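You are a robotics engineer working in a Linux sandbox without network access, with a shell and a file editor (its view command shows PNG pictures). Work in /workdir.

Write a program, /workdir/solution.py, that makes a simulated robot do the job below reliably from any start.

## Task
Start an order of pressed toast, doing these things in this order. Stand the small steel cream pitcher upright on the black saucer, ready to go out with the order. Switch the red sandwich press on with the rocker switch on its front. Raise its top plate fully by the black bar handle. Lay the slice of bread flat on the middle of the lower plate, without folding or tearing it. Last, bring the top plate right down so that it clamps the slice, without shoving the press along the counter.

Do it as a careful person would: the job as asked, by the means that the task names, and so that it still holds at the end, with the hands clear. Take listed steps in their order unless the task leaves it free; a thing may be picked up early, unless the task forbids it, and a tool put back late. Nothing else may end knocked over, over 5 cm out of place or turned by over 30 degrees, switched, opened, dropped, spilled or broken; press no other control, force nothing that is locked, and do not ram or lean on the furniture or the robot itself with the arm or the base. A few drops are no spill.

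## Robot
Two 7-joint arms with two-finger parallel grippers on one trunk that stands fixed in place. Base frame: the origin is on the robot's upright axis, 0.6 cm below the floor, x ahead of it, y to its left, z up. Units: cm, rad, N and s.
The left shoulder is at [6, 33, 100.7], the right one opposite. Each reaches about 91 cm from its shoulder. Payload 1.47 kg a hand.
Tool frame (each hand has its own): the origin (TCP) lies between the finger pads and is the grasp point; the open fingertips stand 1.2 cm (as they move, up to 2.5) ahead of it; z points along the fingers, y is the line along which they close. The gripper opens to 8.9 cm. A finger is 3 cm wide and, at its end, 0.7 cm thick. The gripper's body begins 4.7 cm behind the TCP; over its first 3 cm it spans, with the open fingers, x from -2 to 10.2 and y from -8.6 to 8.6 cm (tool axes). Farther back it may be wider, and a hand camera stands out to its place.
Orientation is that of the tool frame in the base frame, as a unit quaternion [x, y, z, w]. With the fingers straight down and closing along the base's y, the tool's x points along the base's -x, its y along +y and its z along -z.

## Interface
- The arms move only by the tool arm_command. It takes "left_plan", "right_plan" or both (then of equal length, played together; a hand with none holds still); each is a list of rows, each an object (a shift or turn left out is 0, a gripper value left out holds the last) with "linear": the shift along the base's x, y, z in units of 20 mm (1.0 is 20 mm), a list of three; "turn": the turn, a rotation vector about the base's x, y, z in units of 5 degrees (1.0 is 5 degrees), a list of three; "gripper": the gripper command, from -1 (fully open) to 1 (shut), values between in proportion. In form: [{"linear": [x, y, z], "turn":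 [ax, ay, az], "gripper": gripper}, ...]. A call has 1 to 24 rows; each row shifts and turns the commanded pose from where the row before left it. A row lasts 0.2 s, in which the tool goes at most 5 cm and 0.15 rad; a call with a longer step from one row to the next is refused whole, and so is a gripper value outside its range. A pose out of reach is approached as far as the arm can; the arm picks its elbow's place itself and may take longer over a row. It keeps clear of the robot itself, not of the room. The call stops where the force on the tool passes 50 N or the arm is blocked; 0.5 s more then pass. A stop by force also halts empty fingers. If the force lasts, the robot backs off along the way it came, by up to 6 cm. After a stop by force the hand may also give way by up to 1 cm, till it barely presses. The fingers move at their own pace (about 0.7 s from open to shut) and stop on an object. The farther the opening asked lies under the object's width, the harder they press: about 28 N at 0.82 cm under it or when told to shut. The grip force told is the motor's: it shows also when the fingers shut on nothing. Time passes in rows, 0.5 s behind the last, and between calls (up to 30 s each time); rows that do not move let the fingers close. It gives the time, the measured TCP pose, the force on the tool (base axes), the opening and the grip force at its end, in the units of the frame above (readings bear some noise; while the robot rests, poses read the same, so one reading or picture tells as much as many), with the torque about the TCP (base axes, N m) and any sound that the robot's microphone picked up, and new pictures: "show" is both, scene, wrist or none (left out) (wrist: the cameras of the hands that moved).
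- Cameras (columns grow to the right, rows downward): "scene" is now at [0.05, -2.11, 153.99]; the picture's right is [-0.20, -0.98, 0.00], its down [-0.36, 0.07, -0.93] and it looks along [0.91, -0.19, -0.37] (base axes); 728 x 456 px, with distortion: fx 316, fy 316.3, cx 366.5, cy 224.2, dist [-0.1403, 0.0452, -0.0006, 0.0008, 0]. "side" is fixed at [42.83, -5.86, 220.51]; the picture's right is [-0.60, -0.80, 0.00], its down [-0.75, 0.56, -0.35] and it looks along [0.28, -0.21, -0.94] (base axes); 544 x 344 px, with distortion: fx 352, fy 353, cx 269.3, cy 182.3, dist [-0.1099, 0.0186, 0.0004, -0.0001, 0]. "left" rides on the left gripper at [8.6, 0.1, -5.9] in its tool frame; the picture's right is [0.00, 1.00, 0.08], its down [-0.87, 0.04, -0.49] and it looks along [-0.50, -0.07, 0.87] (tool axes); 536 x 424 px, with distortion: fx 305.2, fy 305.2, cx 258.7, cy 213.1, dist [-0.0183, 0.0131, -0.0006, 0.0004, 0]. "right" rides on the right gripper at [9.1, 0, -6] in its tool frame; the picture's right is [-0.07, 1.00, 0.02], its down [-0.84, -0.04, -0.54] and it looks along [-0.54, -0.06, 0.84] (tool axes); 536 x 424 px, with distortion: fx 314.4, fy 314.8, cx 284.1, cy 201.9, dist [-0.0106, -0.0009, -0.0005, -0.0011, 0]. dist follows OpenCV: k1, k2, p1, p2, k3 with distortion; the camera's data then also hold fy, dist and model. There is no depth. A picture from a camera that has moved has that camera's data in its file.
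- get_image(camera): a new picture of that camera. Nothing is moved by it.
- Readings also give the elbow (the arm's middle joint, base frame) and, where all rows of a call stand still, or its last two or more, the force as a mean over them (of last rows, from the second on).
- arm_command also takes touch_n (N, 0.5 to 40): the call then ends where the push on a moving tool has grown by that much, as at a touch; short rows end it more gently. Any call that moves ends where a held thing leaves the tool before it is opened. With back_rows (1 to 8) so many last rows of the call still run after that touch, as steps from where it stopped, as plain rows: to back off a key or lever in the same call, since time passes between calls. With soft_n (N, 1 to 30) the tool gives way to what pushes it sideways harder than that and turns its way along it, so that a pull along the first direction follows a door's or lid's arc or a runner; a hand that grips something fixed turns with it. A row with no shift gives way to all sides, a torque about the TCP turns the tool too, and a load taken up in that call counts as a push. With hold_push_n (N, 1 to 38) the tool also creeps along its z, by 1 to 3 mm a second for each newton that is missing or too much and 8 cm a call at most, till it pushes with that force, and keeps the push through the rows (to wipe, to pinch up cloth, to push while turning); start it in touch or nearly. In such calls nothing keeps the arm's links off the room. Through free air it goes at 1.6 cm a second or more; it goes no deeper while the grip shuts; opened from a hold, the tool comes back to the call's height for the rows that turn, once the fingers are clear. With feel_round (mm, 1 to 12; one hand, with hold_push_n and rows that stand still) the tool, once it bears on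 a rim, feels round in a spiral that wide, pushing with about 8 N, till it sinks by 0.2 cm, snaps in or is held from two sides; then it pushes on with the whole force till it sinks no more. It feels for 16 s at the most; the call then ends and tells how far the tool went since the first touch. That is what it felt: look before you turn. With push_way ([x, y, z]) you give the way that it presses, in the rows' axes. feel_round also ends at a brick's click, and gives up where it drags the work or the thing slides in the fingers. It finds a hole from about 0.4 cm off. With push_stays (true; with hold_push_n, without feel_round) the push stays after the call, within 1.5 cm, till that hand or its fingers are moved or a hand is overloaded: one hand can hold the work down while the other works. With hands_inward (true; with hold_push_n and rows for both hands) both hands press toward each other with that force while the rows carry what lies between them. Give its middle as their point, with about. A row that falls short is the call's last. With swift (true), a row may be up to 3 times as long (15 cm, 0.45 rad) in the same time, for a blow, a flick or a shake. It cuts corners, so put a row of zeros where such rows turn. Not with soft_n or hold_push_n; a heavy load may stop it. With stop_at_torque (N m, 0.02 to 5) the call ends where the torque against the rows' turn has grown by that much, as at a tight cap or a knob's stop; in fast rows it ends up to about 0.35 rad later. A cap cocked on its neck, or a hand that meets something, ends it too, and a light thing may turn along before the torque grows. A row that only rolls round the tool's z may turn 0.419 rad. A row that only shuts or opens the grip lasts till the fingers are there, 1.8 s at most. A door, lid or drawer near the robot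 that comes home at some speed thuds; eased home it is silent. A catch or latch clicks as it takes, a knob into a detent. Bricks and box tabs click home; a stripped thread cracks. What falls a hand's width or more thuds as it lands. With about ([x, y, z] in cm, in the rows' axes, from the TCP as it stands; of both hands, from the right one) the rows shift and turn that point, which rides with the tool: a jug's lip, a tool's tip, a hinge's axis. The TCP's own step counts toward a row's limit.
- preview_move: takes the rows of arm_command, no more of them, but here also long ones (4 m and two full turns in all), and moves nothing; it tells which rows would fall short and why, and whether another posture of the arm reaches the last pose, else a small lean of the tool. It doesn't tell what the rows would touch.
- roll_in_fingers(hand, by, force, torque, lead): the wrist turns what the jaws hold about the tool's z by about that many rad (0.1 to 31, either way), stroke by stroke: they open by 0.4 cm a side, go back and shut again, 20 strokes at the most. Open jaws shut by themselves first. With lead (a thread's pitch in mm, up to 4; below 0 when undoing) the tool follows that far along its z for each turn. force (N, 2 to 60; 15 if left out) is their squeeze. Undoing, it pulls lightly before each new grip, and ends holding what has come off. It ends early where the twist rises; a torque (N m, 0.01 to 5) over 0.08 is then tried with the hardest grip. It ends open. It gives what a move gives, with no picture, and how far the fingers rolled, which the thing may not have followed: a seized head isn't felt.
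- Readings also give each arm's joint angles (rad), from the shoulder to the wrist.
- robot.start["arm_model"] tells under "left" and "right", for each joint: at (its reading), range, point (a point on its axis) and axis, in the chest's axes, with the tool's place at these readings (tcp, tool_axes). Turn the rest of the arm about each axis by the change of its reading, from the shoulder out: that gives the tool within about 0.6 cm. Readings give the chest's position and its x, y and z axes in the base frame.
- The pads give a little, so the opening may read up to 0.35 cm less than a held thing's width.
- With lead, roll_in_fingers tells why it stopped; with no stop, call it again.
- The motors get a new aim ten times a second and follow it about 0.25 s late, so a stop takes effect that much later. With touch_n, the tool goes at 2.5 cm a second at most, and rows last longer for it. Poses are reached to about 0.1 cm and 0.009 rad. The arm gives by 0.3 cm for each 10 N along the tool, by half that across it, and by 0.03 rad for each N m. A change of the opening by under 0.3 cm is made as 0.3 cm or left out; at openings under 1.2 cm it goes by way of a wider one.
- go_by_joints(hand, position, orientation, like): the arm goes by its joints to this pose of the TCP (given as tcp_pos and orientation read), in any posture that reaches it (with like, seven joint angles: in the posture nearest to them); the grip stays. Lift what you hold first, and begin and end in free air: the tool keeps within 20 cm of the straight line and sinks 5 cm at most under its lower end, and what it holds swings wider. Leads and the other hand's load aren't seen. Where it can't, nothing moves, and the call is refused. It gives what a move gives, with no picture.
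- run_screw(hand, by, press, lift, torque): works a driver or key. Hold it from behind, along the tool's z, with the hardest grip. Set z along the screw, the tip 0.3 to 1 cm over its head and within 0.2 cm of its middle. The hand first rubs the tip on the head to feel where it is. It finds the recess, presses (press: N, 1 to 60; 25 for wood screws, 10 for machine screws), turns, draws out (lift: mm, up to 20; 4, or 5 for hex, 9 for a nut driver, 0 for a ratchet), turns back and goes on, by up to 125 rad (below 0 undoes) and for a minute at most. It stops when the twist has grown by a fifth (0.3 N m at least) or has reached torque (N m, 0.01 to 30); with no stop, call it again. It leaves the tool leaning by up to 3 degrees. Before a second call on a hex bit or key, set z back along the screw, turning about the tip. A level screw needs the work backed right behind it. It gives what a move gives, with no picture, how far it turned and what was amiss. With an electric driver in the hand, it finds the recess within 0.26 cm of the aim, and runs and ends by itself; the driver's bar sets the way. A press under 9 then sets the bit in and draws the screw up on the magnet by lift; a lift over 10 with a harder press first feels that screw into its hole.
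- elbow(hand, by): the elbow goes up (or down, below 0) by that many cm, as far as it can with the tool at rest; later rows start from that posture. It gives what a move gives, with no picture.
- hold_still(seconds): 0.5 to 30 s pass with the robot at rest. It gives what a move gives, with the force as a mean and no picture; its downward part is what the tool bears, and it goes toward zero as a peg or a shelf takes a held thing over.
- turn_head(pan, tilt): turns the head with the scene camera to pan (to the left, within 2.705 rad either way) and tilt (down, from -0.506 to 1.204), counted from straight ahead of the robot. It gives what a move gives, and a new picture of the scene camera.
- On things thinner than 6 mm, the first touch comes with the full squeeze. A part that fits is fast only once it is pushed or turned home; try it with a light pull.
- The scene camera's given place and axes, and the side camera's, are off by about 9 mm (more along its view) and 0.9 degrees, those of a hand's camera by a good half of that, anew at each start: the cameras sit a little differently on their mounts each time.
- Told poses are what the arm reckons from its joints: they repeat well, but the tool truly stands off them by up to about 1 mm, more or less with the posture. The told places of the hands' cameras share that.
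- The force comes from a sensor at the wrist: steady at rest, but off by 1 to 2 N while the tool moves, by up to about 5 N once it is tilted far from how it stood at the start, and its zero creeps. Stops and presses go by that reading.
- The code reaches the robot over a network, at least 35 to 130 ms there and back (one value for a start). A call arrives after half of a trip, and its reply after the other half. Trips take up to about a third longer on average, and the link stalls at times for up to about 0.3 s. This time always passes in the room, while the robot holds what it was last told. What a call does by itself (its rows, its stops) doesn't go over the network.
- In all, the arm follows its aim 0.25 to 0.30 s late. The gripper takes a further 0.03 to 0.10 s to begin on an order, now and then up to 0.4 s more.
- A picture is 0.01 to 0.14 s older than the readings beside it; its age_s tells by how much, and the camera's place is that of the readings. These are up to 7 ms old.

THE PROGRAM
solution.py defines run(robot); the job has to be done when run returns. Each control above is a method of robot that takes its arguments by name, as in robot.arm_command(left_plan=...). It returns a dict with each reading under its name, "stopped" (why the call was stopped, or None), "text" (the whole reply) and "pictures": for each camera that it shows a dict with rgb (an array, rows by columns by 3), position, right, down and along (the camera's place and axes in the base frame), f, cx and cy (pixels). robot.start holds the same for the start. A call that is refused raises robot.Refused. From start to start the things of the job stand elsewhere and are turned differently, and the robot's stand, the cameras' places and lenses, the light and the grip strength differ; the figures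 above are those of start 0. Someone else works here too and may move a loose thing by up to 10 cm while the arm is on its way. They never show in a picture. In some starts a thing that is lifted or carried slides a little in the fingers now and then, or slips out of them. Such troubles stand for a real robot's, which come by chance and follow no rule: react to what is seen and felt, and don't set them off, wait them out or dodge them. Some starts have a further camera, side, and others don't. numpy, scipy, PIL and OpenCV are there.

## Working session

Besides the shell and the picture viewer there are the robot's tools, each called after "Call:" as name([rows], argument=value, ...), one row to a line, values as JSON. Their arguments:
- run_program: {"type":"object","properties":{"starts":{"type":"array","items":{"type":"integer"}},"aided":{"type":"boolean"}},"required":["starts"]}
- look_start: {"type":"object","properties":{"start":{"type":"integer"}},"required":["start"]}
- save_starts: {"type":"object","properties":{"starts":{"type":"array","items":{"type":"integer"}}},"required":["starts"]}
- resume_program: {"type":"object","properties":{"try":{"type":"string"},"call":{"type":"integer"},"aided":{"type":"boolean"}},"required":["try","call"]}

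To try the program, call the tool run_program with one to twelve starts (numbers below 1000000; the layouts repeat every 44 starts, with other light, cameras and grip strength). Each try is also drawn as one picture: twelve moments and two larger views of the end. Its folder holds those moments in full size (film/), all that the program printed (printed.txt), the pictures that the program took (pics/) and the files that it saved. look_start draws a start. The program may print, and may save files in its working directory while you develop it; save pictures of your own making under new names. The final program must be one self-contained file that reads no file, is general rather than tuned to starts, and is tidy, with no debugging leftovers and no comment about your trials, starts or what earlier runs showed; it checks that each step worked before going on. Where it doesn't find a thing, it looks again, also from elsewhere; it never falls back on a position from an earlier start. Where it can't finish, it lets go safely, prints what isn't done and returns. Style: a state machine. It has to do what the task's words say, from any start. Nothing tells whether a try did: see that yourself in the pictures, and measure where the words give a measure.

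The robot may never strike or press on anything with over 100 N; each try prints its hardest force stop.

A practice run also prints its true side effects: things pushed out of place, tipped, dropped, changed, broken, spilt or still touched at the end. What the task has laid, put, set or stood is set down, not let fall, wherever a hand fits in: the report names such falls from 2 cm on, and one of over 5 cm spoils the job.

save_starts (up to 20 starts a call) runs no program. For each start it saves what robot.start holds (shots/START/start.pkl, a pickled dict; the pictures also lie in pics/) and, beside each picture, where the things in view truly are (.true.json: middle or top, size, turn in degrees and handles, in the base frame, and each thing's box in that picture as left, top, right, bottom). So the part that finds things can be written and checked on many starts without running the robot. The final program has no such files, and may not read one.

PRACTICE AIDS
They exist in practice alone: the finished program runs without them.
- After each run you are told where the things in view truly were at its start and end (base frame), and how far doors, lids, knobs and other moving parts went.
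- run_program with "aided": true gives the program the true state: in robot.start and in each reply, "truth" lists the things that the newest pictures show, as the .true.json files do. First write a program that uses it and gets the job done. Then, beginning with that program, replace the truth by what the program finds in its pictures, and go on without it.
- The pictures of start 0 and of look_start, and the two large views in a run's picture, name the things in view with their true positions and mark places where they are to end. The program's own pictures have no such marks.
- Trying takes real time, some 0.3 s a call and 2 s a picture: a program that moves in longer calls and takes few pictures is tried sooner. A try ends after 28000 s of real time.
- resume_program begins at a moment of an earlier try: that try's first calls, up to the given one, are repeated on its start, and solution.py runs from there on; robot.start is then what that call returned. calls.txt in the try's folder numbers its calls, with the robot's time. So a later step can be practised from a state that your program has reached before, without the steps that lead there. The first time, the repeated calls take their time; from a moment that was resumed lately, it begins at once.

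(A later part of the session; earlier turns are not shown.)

```bash
cd /workdir && cat src/d_body.py src/e_view.py
```

```text
# ---------------------------------------------------------------- planning and moving

class Trouble(Exception):
    """A step did not work out."""


class Body:
    """The robot: its readings, its moves, and the choice of hand and posture for them.

    One hand at most is busy; the other arm stands in its rest posture meanwhile."""

    def __init__(self, robot):
        self.robot = robot
        self.now = dict(robot.start)
        chest = np.array(self.now["chest position"])
        self.arms = {hand: Arm(self.now["arm_model"][hand], chest) for hand in HANDS}
        self.aim = {hand: self.pose(hand) for hand in HANDS}
        self.rest = {hand: self.joints(hand) for hand in HANDS}
        self.busy = None

    def call(self, control, **arguments):
        reply = getattr(self.robot, control)(**arguments)
        self.now.update(reply)
        return reply

    def pose(self, hand):
        return np.array(self.now[hand + "_tcp_pos"]), Rotation.from_quat(self.now[hand + "_orientation"]).as_matrix()

    def joints(self, hand):
        return np.array(self.now[hand + "_joint angles"])

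    def opening(self, hand):
        return float(np.clip(self.now[hand + "_opening"], 0, OPEN))

    def force(self, hand):
        return np.array(self.now[hand + "_wrist_force"])

    def glide(self, hand, poses, step=3.0, swing=0.12, opening=None, **options):
        """Goes through the poses in rows of at most that step and swing; tells why it stopped, if it did."""
        poses = list(poses)
        way = [self.aim[hand]]
        for pose in poses:
            way += between(way[-1], pose, step, swing)
        rows = [{"linear": ((b[0] - a[0]) / 2).tolist(), "turn": (np.degrees(rotvec(b[1] @ a[1].T)) / 5).tolist()}
                for a, b in zip(way, way[1:])]
        if opening is not None:
            rows[0]["gripper"] = float(1 - 2 * opening / OPEN)
        for first in range(0, len(rows), 24):
            part = rows[first:first + 24]
            stopped = self.call("arm_command", **{hand + "_plan": part}, **options)["stopped"]
            if stopped:
                self.aim[hand] = self.pose(hand)
                return stopped
            self.aim[hand] = way[first + len(part)]
        if np.linalg.norm(self.aim[hand][0] - self.pose(hand)[0]) > 1.5:
            self.aim[hand] = self.pose(hand)
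            return "the hand fell short"
        return None

    def move(self, hand, poses, **options):
        """A glide that has to get to its end."""
        stopped = self.glide(hand, poses, **options)
        if stopped:
            raise Trouble(stopped)

    def shifted(self, hand, shift):
        return [(self.aim[hand][0] + shift, self.aim[hand][1])]

    def grip(self, hand, opening):
        self.glide(hand, [self.aim[hand]], opening=opening)

    def own_parts(self, hand):
        """Distance functions of the trunk, the head and the other arm."""
        other = HANDS[hand == "left"]
        centres = self.arms[other].balls(self.rest[other][None], OPEN)[0][0, HAND_BALLS:]
        tcp = self.arms[other].pose(self.rest[other][None])[0][0]
        shoulder, elbow, wrist = self.arms[other].shoulder, centres[4:6].mean(0), centres[11:13].mean(0)
        return {"mast": rod((-9, 0, 70), (-7, 0, 150), 5), "head": rod((-5, -3, 155), (-5, 3, 155), 10),
                "other column": rod(shoulder - 30 * UP, shoulder, 8), "other upper arm": rod(shoulder, elbow, 10),
                "other forearm": rod(elbow, wrist, 10), "other hand": rod(centres[13], tcp, 11)}

    def strain(self, hand, q, opening, solids, touched=()):
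        """For each posture its least clearance, and a cost that grows near things and joint stops.

        The fingers are not held against the solids named in touched."""
        arm = self.arms[hand]
        centres, radii = arm.balls(q, opening)
        radii = radii + 1.0 * (np.arange(len(radii)) >= HAND_BALLS + 2)
        gaps = [(solid(centres) - radii)[:, FINGER_BALLS * (name in touched):].min(1)
                for name, solid in {**solids, **self.own_parts(hand)}.items()]
        outer = np.r_[0, 12, FINGER_BALLS:HAND_BALLS, HAND_BALLS + 11:len(radii)]
        inner = np.arange(HAND_BALLS, HAND_BALLS + 4)
        apart = np.linalg.norm(centres[:, outer, None] - centres[:, None, inner], axis=-1)
        gaps.append((apart - radii[outer, None] - radii[inner]).min((1, 2)))
        gaps.append((rod(arm.shoulder - 30 * UP, arm.shoulder, 7.5)(centres[:, outer]) - radii[outer]).min(1))
        gaps = np.array(gaps)
        return gaps.min(0), 3 * np.exp(-np.maximum(gaps, -9)).sum(0) + 3 * np.exp(-arm.slack(q) / 0.15)

    def plan(self, ways, stages, hands=HANDS):
        """Tries ways on the model arms; gives (cost, hand, first posture, way) for the clear ones, the best first.

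        A way is (cost, poses, note). A stage is (opening, solids, touched) and holds on the
        stretch up to the pose of the same number."""
        if not ways:
            return []
        positions = np.array([[pose[0] for pose in way[1]] for way in ways])
        axes = np.array([[pose[1] for pose in way[1]] for way in ways])
        liking = np.array([way[0] for way in ways], float)
        rough = np.zeros(len(ways))
        for k, (opening, solids, touched) in enumerate(stages):
            balls = hand_balls(opening)
            centres = positions[:, k, None] + balls[:, :3] @ axes[:, k].transpose(0, 2, 1)
            gaps = np.array([(solid(centres) - balls[:, 3])[:, FINGER_BALLS * (name in touched):].min(1)
                             for name, solid in solids.items()])
            rough = np.maximum(rough, np.where(gaps.min(0) > 0, 3 * np.exp(-np.abs(gaps)).sum(0), np.inf))
        found = []
        for hand in hands:
            reach = np.linalg.norm(positions - 24.7 * axes[..., 2] - self.arms[hand].shoulder, axis=-1).max(1)
            order = [k for k in np.argsort(rough + liking) if np.isfinite(rough[k]) and reach[k] < 72.5]
            for first in range(0, len(order), 40):
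                batch = np.array(order[first:first + 40])
                if found and rough[batch[0]] + liking[batch[0]] > min(f[0] for f in found) - 0.1:
                    break
                found += [(cost + liking[batch[k]], hand, q, ways[batch[k]])
                          for cost, q, k in self.rehearse(hand, positions[batch], axes[batch], stages)]
        return sorted(found, key=lambda f: f[0])

    def choose(self, ways, stages, hands=HANDS):
        """Takes a hand to the first pose of the best way; gives the hand, the poses and the note."""
        opening, solids, _ = stages[0]
        for cost, hand, q, (_, poses, note) in self.plan(ways, stages, hands)[:12]:
            if self.busy != hand:
                self.park(solids)
                self.busy = hand
            if opening < self.opening(hand) - 0.3:
                self.grip(hand, opening)
            if self.travel(hand, q, solids, poses[0]):
                print('   chose',hand,round(cost,2),note,q.round(2)) #DBG
                if opening > self.opening(hand) + 0.3:
                    self.grip(hand, opening)
                return hand, poses, note
        raise Trouble("no hand has a clear way")

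    def park(self, solids):
        if self.busy and not self.travel(self.busy, self.rest[self.busy], solids):
            raise Trouble("the arm has no clear way back")
        self.busy = None

    def settle(self, hand, solids, eye, sights):
        """Gives an arm a rest posture that keeps off the lines from the eye to these points, and takes it there."""
        arm = self.arms[hand]
        q = np.random.default_rng(0).uniform((-2, -1.4, -1, 1.3, 0, 0.4, 0), (2, 0.2, 1, 2.7, 0, 2.0, 0), (1500, 7))
        centres, radii = arm.balls(q, OPEN)
        aside = np.min([(rod(eye, sight, 0)(centres) - radii).min(1) for sight in sights], 0)
        room = np.min([(solid(centres) - radii)[:, :HAND_BALLS].min(1) for solid in solids.values()], 0)
        gap, strain = self.strain(hand, q, OPEN, solids)
        cost = (strain + 3 * np.exp(-aside / 8) + 3 * np.exp(-room / 5) + 5 * np.exp(-np.maximum(gap, -9) / 2.5)
                + np.exp(-(centres[..., 0].min(1) + 15) / 4) + 0.2 * np.linalg.norm(q - (0, -0.7, 0, 2, 0, 1.4, 0), axis=1))
        self.busy = hand
        for k in np.argsort(cost)[:6]:
            if self.travel(hand, q[k], solids):
                print('   rest',hand,cost[k].round(2),aside[k].round(1),gap[k].round(1),q[k].round(2)) #DBG
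                self.rest[hand], self.busy = self.joints(hand), None
                return
        raise Trouble("the arm has no clear way to a rest")

    def rehearse(self, hand, positions, axes, stages):
        """Runs the model arm along the ways; gives (cost, first posture, way) for each clear run."""
        arm = self.arms[hand]
        q, index = arm.postures(positions[:, 0], axes[:, 0])
        first, cost = q, np.zeros(len(q))
        for k, stage in enumerate(stages):
            before = max(k - 1, 0)
            shift = positions[:, k] - positions[:, before]
            spin = rotvec(axes[:, k] @ axes[:, before].transpose(0, 2, 1))
            n = int(1 + max(np.linalg.norm(shift, axis=1).max() / 6, np.linalg.norm(spin, axis=1).max() / 0.25))
            for part in np.arange(1, n + 1) / n:
                if not len(q):
                    return []
                last = q
                q, rest = arm.follow(q, (positions[:, before] + part * shift)[index],
                                     (Rotation.from_rotvec(part * spin).as_matrix() @ axes[:, before])[index])
                gap, strain = self.strain(hand, q, *stage)
                jump = np.abs(q - last).max(1)
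                cost = np.maximum(cost, strain + 4 * np.maximum(jump - 0.3, 0))
                keep = (rest < 0.1) & (gap > 0) & (arm.slack(q) > 0.06)
                q, index, first, cost = q[keep], index[keep], first[keep], cost[keep]
        cost = cost + 0.04 * np.linalg.norm(first - self.joints(hand), axis=1) + 0.05 * np.abs(first[:, 4])
        return list(zip(cost, first, index))

    def route(self, hand, goal, solids):
        """Postures, from the present one to the goal, between which the joints can go straight."""
        arm, start, opening = self.arms[hand], self.joints(hand), self.opening(hand)
        ends = self.strain(hand, np.array([start, goal]), opening, solids)[0]
        parts = np.linspace(0, 1, 22)[:, None]

        def clear(a, b):
            q = (a[:, None] + (b - a)[:, None] * parts).reshape(-1, 7)
            need = np.minimum(*(gap - 0.3 + 2 * np.abs(q - end).max(1) for gap, end in zip(ends, (start, goal))))
            return (self.strain(hand, q, opening, solids)[0] > np.minimum(need, 1.5)).reshape(len(a), -1).all(1)

        if clear(start[None], goal[None])[0]:
            return [start, goal]
        random = np.random.default_rng(0)
        trees = [[[start]], [[goal]]]
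        for spread in np.linspace(0.15, 0.6, 10):
            tips = [np.array([path[-1] for path in tree]) for tree in trees]
            a, b = (random.choice(tip, 70) for tip in tips)
            via = a + (b - a) * random.beta(0.6, 0.6, (70, 1)) + random.normal(0, spread, (70, 7))
            via = via[(arm.slack(via) > 0.1) & (self.strain(hand, via, opening, solids)[0] > 1.5)]
            if not len(via):
                continue
            nearest = [np.linalg.norm((via[:, None] - tip)[..., :6], axis=-1).argmin(1) for tip in tips]
            free = [clear(tip[near], via) for tip, near in zip(tips, nearest)]
            routes = [trees[0][nearest[0][k]] + [via[k]] + trees[1][nearest[1][k]][::-1]
                      for k in np.flatnonzero(free[0] & free[1])]
            if routes:
                rest, route = min(routes, key=lambda r: np.linalg.norm(np.diff(r, axis=0), axis=1).sum())[1:], [start]
                while rest:
                    k = max(np.flatnonzero(clear(np.tile(route[-1], (len(rest), 1)), np.array(rest))), default=0)
                    route, rest = route + [rest[k]], rest[k + 1:]
                return route
            for tree, near, ok in zip(trees, nearest, free):
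                tree += [tree[near[k]] + [via[k]] for k in np.flatnonzero(ok)]
        return None

    def travel(self, hand, goal, solids, pose=None):
        """Takes the arm to a posture by its joints; tells whether it got there."""
        route = self.route(hand, goal, solids)
        if route is None:
            print('   no route',hand,goal.round(2)) #DBG
            return False
        stops = np.vstack([np.linspace(a, b, 2 + int(np.abs((b - a) / [1, 1, 1, 1, 1, 1, 3]).max() / 1.0))[1:]
                           for a, b in zip(route, route[1:])])
        poses = list(zip(*self.arms[hand].pose(stops)))
        poses[-1] = pose or poses[-1]
        for q, (position, axes) in zip(stops, poses):
            try:
                stopped = self.call("go_by_joints", hand=hand, position=position.tolist(),
                                    orientation=Rotation.from_matrix(axes).as_quat().tolist(), like=q.tolist())["stopped"]
            except self.robot.Refused as e:
                print('   refused',e) #DBG
                return False
            self.aim[hand] = self.pose(hand) if stopped else (position, axes)
            if np.abs(q-self.joints(hand)).max()>.05: print('   posture off',(q-self.joints(hand)).round(2)) #DBG
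            if stopped:
                raise Trouble(stopped)
        return True


# ---------------------------------------------------------------- pictures

class View:
    """One picture, with its camera's place and the maps in which things are looked for."""

    def __init__(self, picture):
        self.at = np.array(picture["position"], float)
        self.axes = np.array([picture["right"], picture["down"], picture["along"]], float)
        self.focal = np.array([picture["f"], picture.get("fy", picture["f"])])
        self.centre = np.array([picture["cx"], picture["cy"]])
        self.distortion = picture.get("dist", np.zeros(5))
        self.rgb = np.asarray(picture["rgb"], np.float32)
        red, green, blue = np.log(cv2.GaussianBlur(self.rgb, (0, 0), 0.6) + 12).transpose(2, 0, 1)
        self.dark, self.pale, self.red, self.grey = -red, blue, red - green, blue - red
        self.crumb = self.pale - 2 * self.red
        self.shown = np.ones(red.shape, np.float32)

    def pixels(self, points):
        seen = (points - self.at) @ self.axes.T
        x, y = np.moveaxis(np.clip(seen[..., :2] / np.maximum(seen[..., 2:], 0.01), -9, 9), -1, 0)
        k1, k2, p1, p2, k3 = self.distortion
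        r2 = np.minimum(x * x + y * y, 2.5)
        radial = np.maximum(1 + k1 * r2 + k2 * r2 ** 2 + k3 * r2 ** 3, 0.7)
        return self.centre + self.focal * np.stack([x * radial + 2 * p1 * x * y + p2 * (r2 + 2 * x * x),
                                                    y * radial + 2 * p2 * x * y + p1 * (r2 + 2 * y * y)], -1)

    def sample(self, image, pixels):
        """The map's values at these pixels: NaN outside the picture and where the robot is in the way."""
        where = np.moveaxis(pixels[..., ::-1], -1, 0)
        return ndimage.map_coordinates(np.where(self.shown > 0, image, np.nan), where, order=1, cval=np.nan)

    def read(self, image, points):
        return self.sample(image, self.pixels(points))

    def hide(self, centres, radii):
        """Marks what these balls cover."""
        for centre, radius in zip(centres, radii):
            if (centre - self.at) @ self.axes[2] > radius + 1:
                hull = cv2.convexHull(self.pixels(centre + radius * BALL).astype(np.int32))
                cv2.fillConvexPoly(self.shown, hull, 0)

    def silhouette(self, bodies, n):
        """Points along the common outline of convex bodies (given by their corners), and the ways outward."""
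        hulls = [body[cv2.convexHull(self.pixels(body).astype(np.float32), returnPoints=False)[:, 0]] for body in bodies]
        sides = [unit(np.cross(np.roll(hull, -1, 0) - self.at, hull - self.at)) for hull in hulls]
        points, out = [], []
        for hull, side in zip(hulls, sides):
            loop = np.vstack([hull, hull[:1]])
            run = np.r_[0, np.cumsum(np.linalg.norm(np.diff(unit(loop - self.at), axis=0), axis=1))]
            stops = (np.arange(n) + 0.5) / n * run[-1]
            points.append(np.column_stack([np.interp(stops, run, column) for column in loop.T]))
            out.append(side[np.searchsorted(run, stops) - 1])
        points, out = np.vstack(points), np.vstack(out)
        free = np.all([((points - self.at) @ side.T).max(1) > -1e-3 for side in sides], 0)
        return points[free], out[free]


def ring(radius, height, n=48):
    return radius * level(np.arange(n) * 360 / n) + height * UP


def slab(middle, half, corner, n=32):
    """The corners of a level rectangle with round corners."""
    out = level((np.arange(n) + 0.5) * 360 / n)
    return middle + np.sign(out) * (np.r_[half, 0] - corner) + corner * out


BALL = np.vstack([ring(cos(a), sin(a), 12) for a in range(-75, 76, 30)])


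def edges(view, image, least, points, out, reach):
    """Looks across an outline for where the map falls most steeply outward.

    Gives those pixels, the outward directions and the fall over the least one (NaN where it is hidden)."""
    pixels = view.pixels(points)
    along = unit(view.pixels(points + 0.05 * unit(np.cross(points - view.at, out))) - pixels)
    out = along[:, ::-1] * [1, -1]
    steps = np.arange(-reach - 1, reach + 1.1, 0.25)
    profile = view.sample(image, pixels[:, None] + steps[:, None] * out[:, None])
    fall, steps = ndimage.uniform_filter1d(np.nan_to_num(profile[:, :-8] - profile[:, 8:]), 5, axis=1), steps[4:-4]
    fall = (np.abs(fall) if least < 0 else fall) / abs(least)
    best = (fall * (1 - 0.3 * (steps / (reach + 2)) ** 2)).argmax(1)
    size = np.where(np.isnan(profile[:, profile.shape[1] // 2]), np.nan, fall[np.arange(len(best)), best])
    return pixels + steps[best, None] * out, out, size


def fit(view, guess, outlines, reaches, loose=(3, 3, 0, 0)):
    """Shifts and turns a place, as loosely as told for x, y, z and yaw, till its outlines lie on edges.

    An outline is (map, least fall, points, ways outward) in the place's frame; with a least fall
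    below zero a rise does as well. The place that is given back bears a score: the share of the
    outlines that was found, where a hidden stretch counts as half missed."""
    prior = values = np.r_[guess.at, guess.yaw]
    stiffness = np.maximum(loose, 1e-4) ** -2.0
    points = np.vstack([outline[2] for outline in outlines])

    def misses(v):
        return ((view.pixels(Place(v[:3], v[3]).world(points)) - found) * out).sum(1)

    for reach in reaches:
        place = Place(values[:3], values[3])
        found, out, fall = map(np.concatenate, zip(*(edges(view, image, least, place.world(line), ways @ place.axes.T, reach)
                                                     for image, least, line, ways in outlines)))
        trust = np.clip(2 * np.nan_to_num(fall) - 1, 0, 1)
        for _ in range(3):
            miss = misses(values)
            J = np.column_stack([(misses(values + step) - miss) / 0.01 for step in 0.01 * np.eye(4)])
            weighted = J.T * trust / (1 + (miss / (0.5 * reach)) ** 2) ** 2 / 4
            values = values - np.linalg.solve(weighted @ J + np.diag(stiffness),
                                              weighted @ miss + stiffness * (values - prior))
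    place = Place(values[:3], values[3])
    place.score = (trust * np.exp(-(misses(values) / (0.6 * reach)) ** 2)).sum() / (len(fall) - np.isnan(fall).sum() / 2)
    return place


def contrast(view, image, least, points, out, spots):
    """For each shift of an outline, how well the map is higher just inside it than just outside."""
    rise = view.read(image, spots[:, None] + (points - out)) - view.read(image, spots[:, None] + (points + out))
    rise = np.abs(rise) if least < 0 else rise
    return np.nansum(np.tanh(rise / abs(2 * least)), 1) / (rise.shape[1] - np.isnan(rise).sum(1) / 2)


def peaks(spots, scores, n, apart):
    """The indices of the best few spots that lie that far apart."""
    scores, best = scores.copy(), []
    while len(best) < n and np.isfinite(scores).any():
        best.append(scores.argmax())
        scores[np.linalg.norm(spots - spots[best[-1]], axis=1) < apart] = -np.inf
    return best


def grid(xs, ys, step):
    return xyz(*np.meshgrid(np.arange(*xs, step), np.arange(*ys, step)), 0).reshape(-1, 3)


def finger_shift(view, pose, opening):
    """Where a hand's camera sees its own fingers, against where they are: the error of its told place."""
    pad = [((-0.01, 0.13), (1.18, 0.25), (1.39, 0.34), (1.48, 0.55), (1.48, 3.6))]
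    parts = pad + [((0.13, 0.62), (1.6, 0.4), (1.6, 3.8)), ((0.62, 1.29), (0.84, 1.33), (0.84, 4.6))]
    tip = 0.125 + 0.95 * lead(opening)
    bodies = [pose[0] + [(0.15 + x * end, side * (opening / 2 + y), tip - back)
                         for y in part[0] for x, back in part[1:] for end in (1, -1)] @ pose[1].T
              for part in parts for side in (1, -1)]

    def free_edge(shift):
        points, out = view.silhouette([body + shift for body in bodies], 50)
        x, y, z = ((points - shift - pose[0]) @ pose[1]).T
        free = z > tip - 3.4
        return points[free] - shift, out[free]

    points, out = free_edge(0)
    spots = np.vstack([grid((-1.5, 1.5), (-1.5, 1.5), 0.12) + z * UP for z in np.arange(-1.6, 1.7, 0.4)]) @ view.axes
    place = Place(spots[contrast(view, view.dark, 0.2, points, 0.12 * out, spots).argmax()])
    for reaches in ((5, 4), (3, 2.5)):
        place = fit(view, place, [(view.dark, 0.2, *free_edge(place.at))], reaches, (1, 1, 1, 0))
    return place
```

```bash
cd /workdir && cat src/f_find.py src/g_eyes.py
```

```text
# ---------------------------------------------------------------- what the things look like
# A shape gives, for a view and a place, outlines as (map, least fall, points, ways outward).

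def outline(view, place, bodies, n):
    points, out = view.silhouette([place.world(body) for body in bodies], n)
    return place.local(points), out @ place.axes


def press_shape(view, place, raised=0.0):
    top = np.vstack([slab((-13.57, 0, z), (11.2 - inset, 15.0 - inset), 1.7 - inset) for z, inset in
                     ((8.4, 1.0), (8.7, 0.3), (9.45, 0), (11.05, 0.55), (11.55, 0.7), (11.93, 1.07), (12.07, 1.58))])
    base = np.vstack([slab((-13.16, 0, z), (11.68 - inset, 14.84 - inset), max(1.7 - inset, 0.1)) for z, inset in
                      ((0.46, 2.07), (0.6, 1.55), (0.98, 1.18), (2.4, 0), (3.13, 0.3))])
    tubes = [[(-30.19, 8.5, 8.67), (-30.19, -8.5, 8.67)]] + [[(-28.2, y, 8.87), (-26.3, y, 9.05)] for y in (10.47, -10.47)]
    return [(view.red, 0.12, *outline(view, place, [swung(top, raised), base], 90)),
            (view.dark, 0.25, *outline(view, place, [swung(np.vstack([a + BALL, b + BALL]), raised) for a, b in tubes], 16))]


def counter_shape(view, place):
    points = xyz(0, np.arange(-40, 71), -COUNTER_THICKNESS)
    out = unit(np.cross(points - place.local(view.at), (0, -1, 0)))
    return [(view.pale, 0.25, points, out)]


def kettle_shape(view, place):
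    points, out = outline(view, place, [np.vstack([ring(KETTLE_RADIUS - 0.3, 1.5), ring(KETTLE_RADIUS, 29.8)])], 120)
    top, foot = points[:, 2] > 29, points[:, 2] < 2
    return [(view.dark, 0.1, points[top], out[top]), (-view.dark, 0.1, points[foot], out[foot]),
            (view.grey, 0.05, points[~top], out[~top]),
            (view.dark, 0.3, *outline(view, place, [BALL * (2.1, 2.1, 1.0) + 34.2 * UP], 20))]


def bowl_shape(view, place):
    return [(view.pale, 0.2, *outline(view, place, [ring(BOWL_RADIUS - 0.3, BOWL_HEIGHT)], 60))]


def saucer_shape(view, place):
    return [(view.grey + 0.2 * view.dark, 0.12, *outline(view, place, [ring(SAUCER_RADIUS - 0.05, SAUCER_HEIGHT - 0.15)], 60))]


def pitcher_shape(view, place):
    rim = outline(view, place, [ring(PITCHER_RIM - 0.1, PITCHER_HEIGHT)], 48)
    return [(view.grey, 0.08, *rim), (view.dark, -0.2, *rim)]


def bread_shape(view, place):
    return [(view.crumb, 0.4, *outline(view, place, [slab(BREAD_THICKNESS * UP, (5.3, 4.6), 1.6)], 60))]


def refine(view, shape, place, doubt, loose=(3, 3, 0, 0)):
    """Fits a shape whose place is known to within about that many cm."""
    per_cm = view.focal[0] / np.linalg.norm(place.at - view.at)
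    for reaches in np.geomspace(max(doubt * per_cm, 3), max(0.3 * per_cm, 2.5), 6).reshape(2, 3):
        place = fit(view, place, shape(view, place), reaches, loose)
    return place


def locate(view, shape, spots, doubt, yaws=(0,), loose=(3, 3, 0, 0), tries=4):
    """Searches these spots and turns for a shape; gives the place where it fits best."""
    scores = np.zeros((len(yaws), len(spots)))
    for score, yaw in zip(scores, yaws):
        middle = Place(np.median(spots, 0), yaw)
        for image, least, points, out in shape(view, middle):
            points, out = points[::2] @ middle.axes.T, out[::2] @ middle.axes.T
            score += len(points) * contrast(view, image, least, points, doubt * out, spots)
    return max((refine(view, shape, Place(spots[k], yaws[scores[:, k].argmax()]), 1.5 * doubt, loose)
                for k in peaks(spots, scores.max(0), tries, 3 * doubt)), key=lambda place: place.score)


def find_press(view):
    """The press is looked for wherever the picture is red, at about a counter's height."""
    spots = grid((0, 120), (-120, 120), 2) + USUAL_COUNTER_HEIGHT * UP
    red = np.nan_to_num(view.read(cv2.blur(view.red, (15, 15)), spots + 12 * UP))
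    spots = spots[red >= 0.6 * red.max()]
    press = max((locate(view, press_shape, spots - PLATE[0] * level(yaw), 1.5, yaw + np.array([-10, 0, 10]), (5, 5, 0, 10), 2)
                 for yaw in (-60, -30, 0, 30, 60)), key=lambda place: place.score)
    ray = unit(press.world(PLATE) - view.at)
    return max((refine(view, press_shape, Place(press.at + farther * ray, press.yaw), 1.5, (5, 5, 1.5, 10))
                for farther in range(-6, 7, 2)), key=lambda place: place.score)


def find_counter(view, press):
    """The counter's front edge, at the point level with the left side of the black dispenser."""
    spots = press.world(xyz(np.arange(-60, -22), 0, 0))
    counter = locate(view, counter_shape, spots, 1.5, press.yaw + np.arange(-40, 41, 2), (5, 5, 0, 5))
    along = counter.local(press.world(PLATE))[1] - np.arange(0, 45, 0.5)
    dark = np.ma.median(np.ma.masked_invalid(view.read(view.dark, counter.world(xyz(60, along[:, None], np.arange(6, 20))))), 1)
    black = ndimage.binary_opening((dark > dark.min() + 0.7).filled(True), np.ones(12))
    counter.at = counter.world((0, min(along[black.argmax()] + 1.5, along[0] - 12), 0))
    return counter


def find_ear(view, pitcher):
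    """The heading of the pitcher's handle: the one along which the picture is streaked from rim to tip."""
    headings = np.arange(0, 360, 3)
    points = pitcher.at + np.arange(4.1, 6.3, 0.3)[:, None, None] * level(headings) + 7.6 * UP
    shade = view.read(view.dark, points)
    streaks = ndimage.uniform_filter1d(np.nan_to_num(np.abs(shade - np.roll(shade, 1, 1))), 5, axis=1, mode="wrap")
    return float(headings[np.percentile(streaks, 25, axis=0).argmax()] - 1.5)


def measure_bread(view, place):
    """The rectangle round the slice's crust: a place whose x is along its length, with its half sizes."""
    out = level(np.arange(0, 360, 4))
    radii = np.arange(3, 8.5, 0.1)
    profile = view.read(view.crumb, place.at + BREAD_THICKNESS * UP + radii[:, None] * out[:, None])
    fall = profile[:, :-3] - profile[:, 3:]
    seen = np.nan_to_num(fall).max(1) > 0.4 * np.percentile(np.nan_to_num(fall).max(1), 75)
    radius = ndimage.median_filter(radii[np.nan_to_num(fall).argmax(1)][seen], 5, mode="wrap") + 0.35
    crust = radius[:, None] * out[seen]
    yaws = np.arange(-90, 90)
    spans = np.ptp(crust @ level(yaws).T, axis=0)
    k = (spans * np.roll(spans, 90) + 1e-3 * np.roll(spans, 90)).argmin()
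    axes = turn(UP, yaws[k])
    low, high = (crust @ axes).min(0), (crust @ axes).max(0)
    bread = Place(place.at + axes @ (low + high) / 2, yaws[k])
    bread.half, bread.score = (high - low)[:2] / 2, seen.mean()
    return bread


def lamp_is_lit(view, press):
    """The lamp beside the rocker shows as a small spot that is far brighter than all round it."""
    spots = LAMP + grid((-0.9, 1), (-0.9, 1), 0.1)[:, [2, 0, 1]]
    halo = view.read(view.rgb[..., 1], press.world(spots[:, None] + ring(0.65, 0, 12)[:, [2, 0, 1]]))
    glow = view.read(view.rgb[..., 1], press.world(spots)) - np.nan_to_num(halo).max(1)
    print('   lamp',np.nan_to_num(glow).max(),np.isnan(glow).mean()) #DBG
    return np.nan_to_num(glow).max() > 70

class Eyes:
    """Takes pictures, corrects the cameras' told places, and marks where the robot is in the way."""

    def __init__(self, body):
        self.body = body
        self.shifts = {hand: [] for hand in HANDS}
        self.as_seen = self.as_it_is = Place((0, 0, 0))

    def correct(self, view):
        view.at = self.as_it_is.world(self.as_seen.local(view.at))
        view.axes = view.axes @ self.as_seen.axes @ self.as_it_is.axes.T

    def hide_arm(self, view, hand, margin):
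        centres, radii = self.body.arms[hand].balls(self.body.joints(hand)[None], self.body.opening(hand))
        view.hide(centres[0], radii + margin)

    def head(self, toward=None):
        if toward is None:
            reply = self.body.call("get_image", camera="scene")
        else:
            reply = self.body.call("turn_head", pan=float(toward[0]), tilt=float(np.clip(toward[1], 0, 1.2)))
        view = View(reply["pictures"]["scene"])
        self.correct(view)
        for hand in HANDS:
            self.hide_arm(view, hand, 1.2)
        keep(view,'scene',self.body) #DBG
        return view

    def hand(self, hand, empty=True):
        view = View(self.body.call("get_image", camera=hand)["pictures"][hand])
        (position, axes), opening = self.body.pose(hand), self.body.opening(hand)
        if empty and opening > 2.5 or not self.shifts[hand]:
            fingers = finger_shift(view, (position, axes), opening)
            self.shifts[hand].append((*fingers.at @ axes, fingers.score ** 8 + 1e-9))
            print('   fingers',hand,fingers.at@axes,round(fingers.score,2)) #DBG
        shifts = np.array(self.shifts[hand])
        view.at = view.at - axes @ np.average(shifts[:, :3], 0, shifts[:, 3])
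        balls = hand_balls(opening)
        view.hide(position + balls[:, :3] @ axes.T, balls[:, 3] + 0.5)
        self.hide_arm(view, HANDS[hand == "left"], 1.2)
        keep(view,hand,self.body) #DBG
        return view
```

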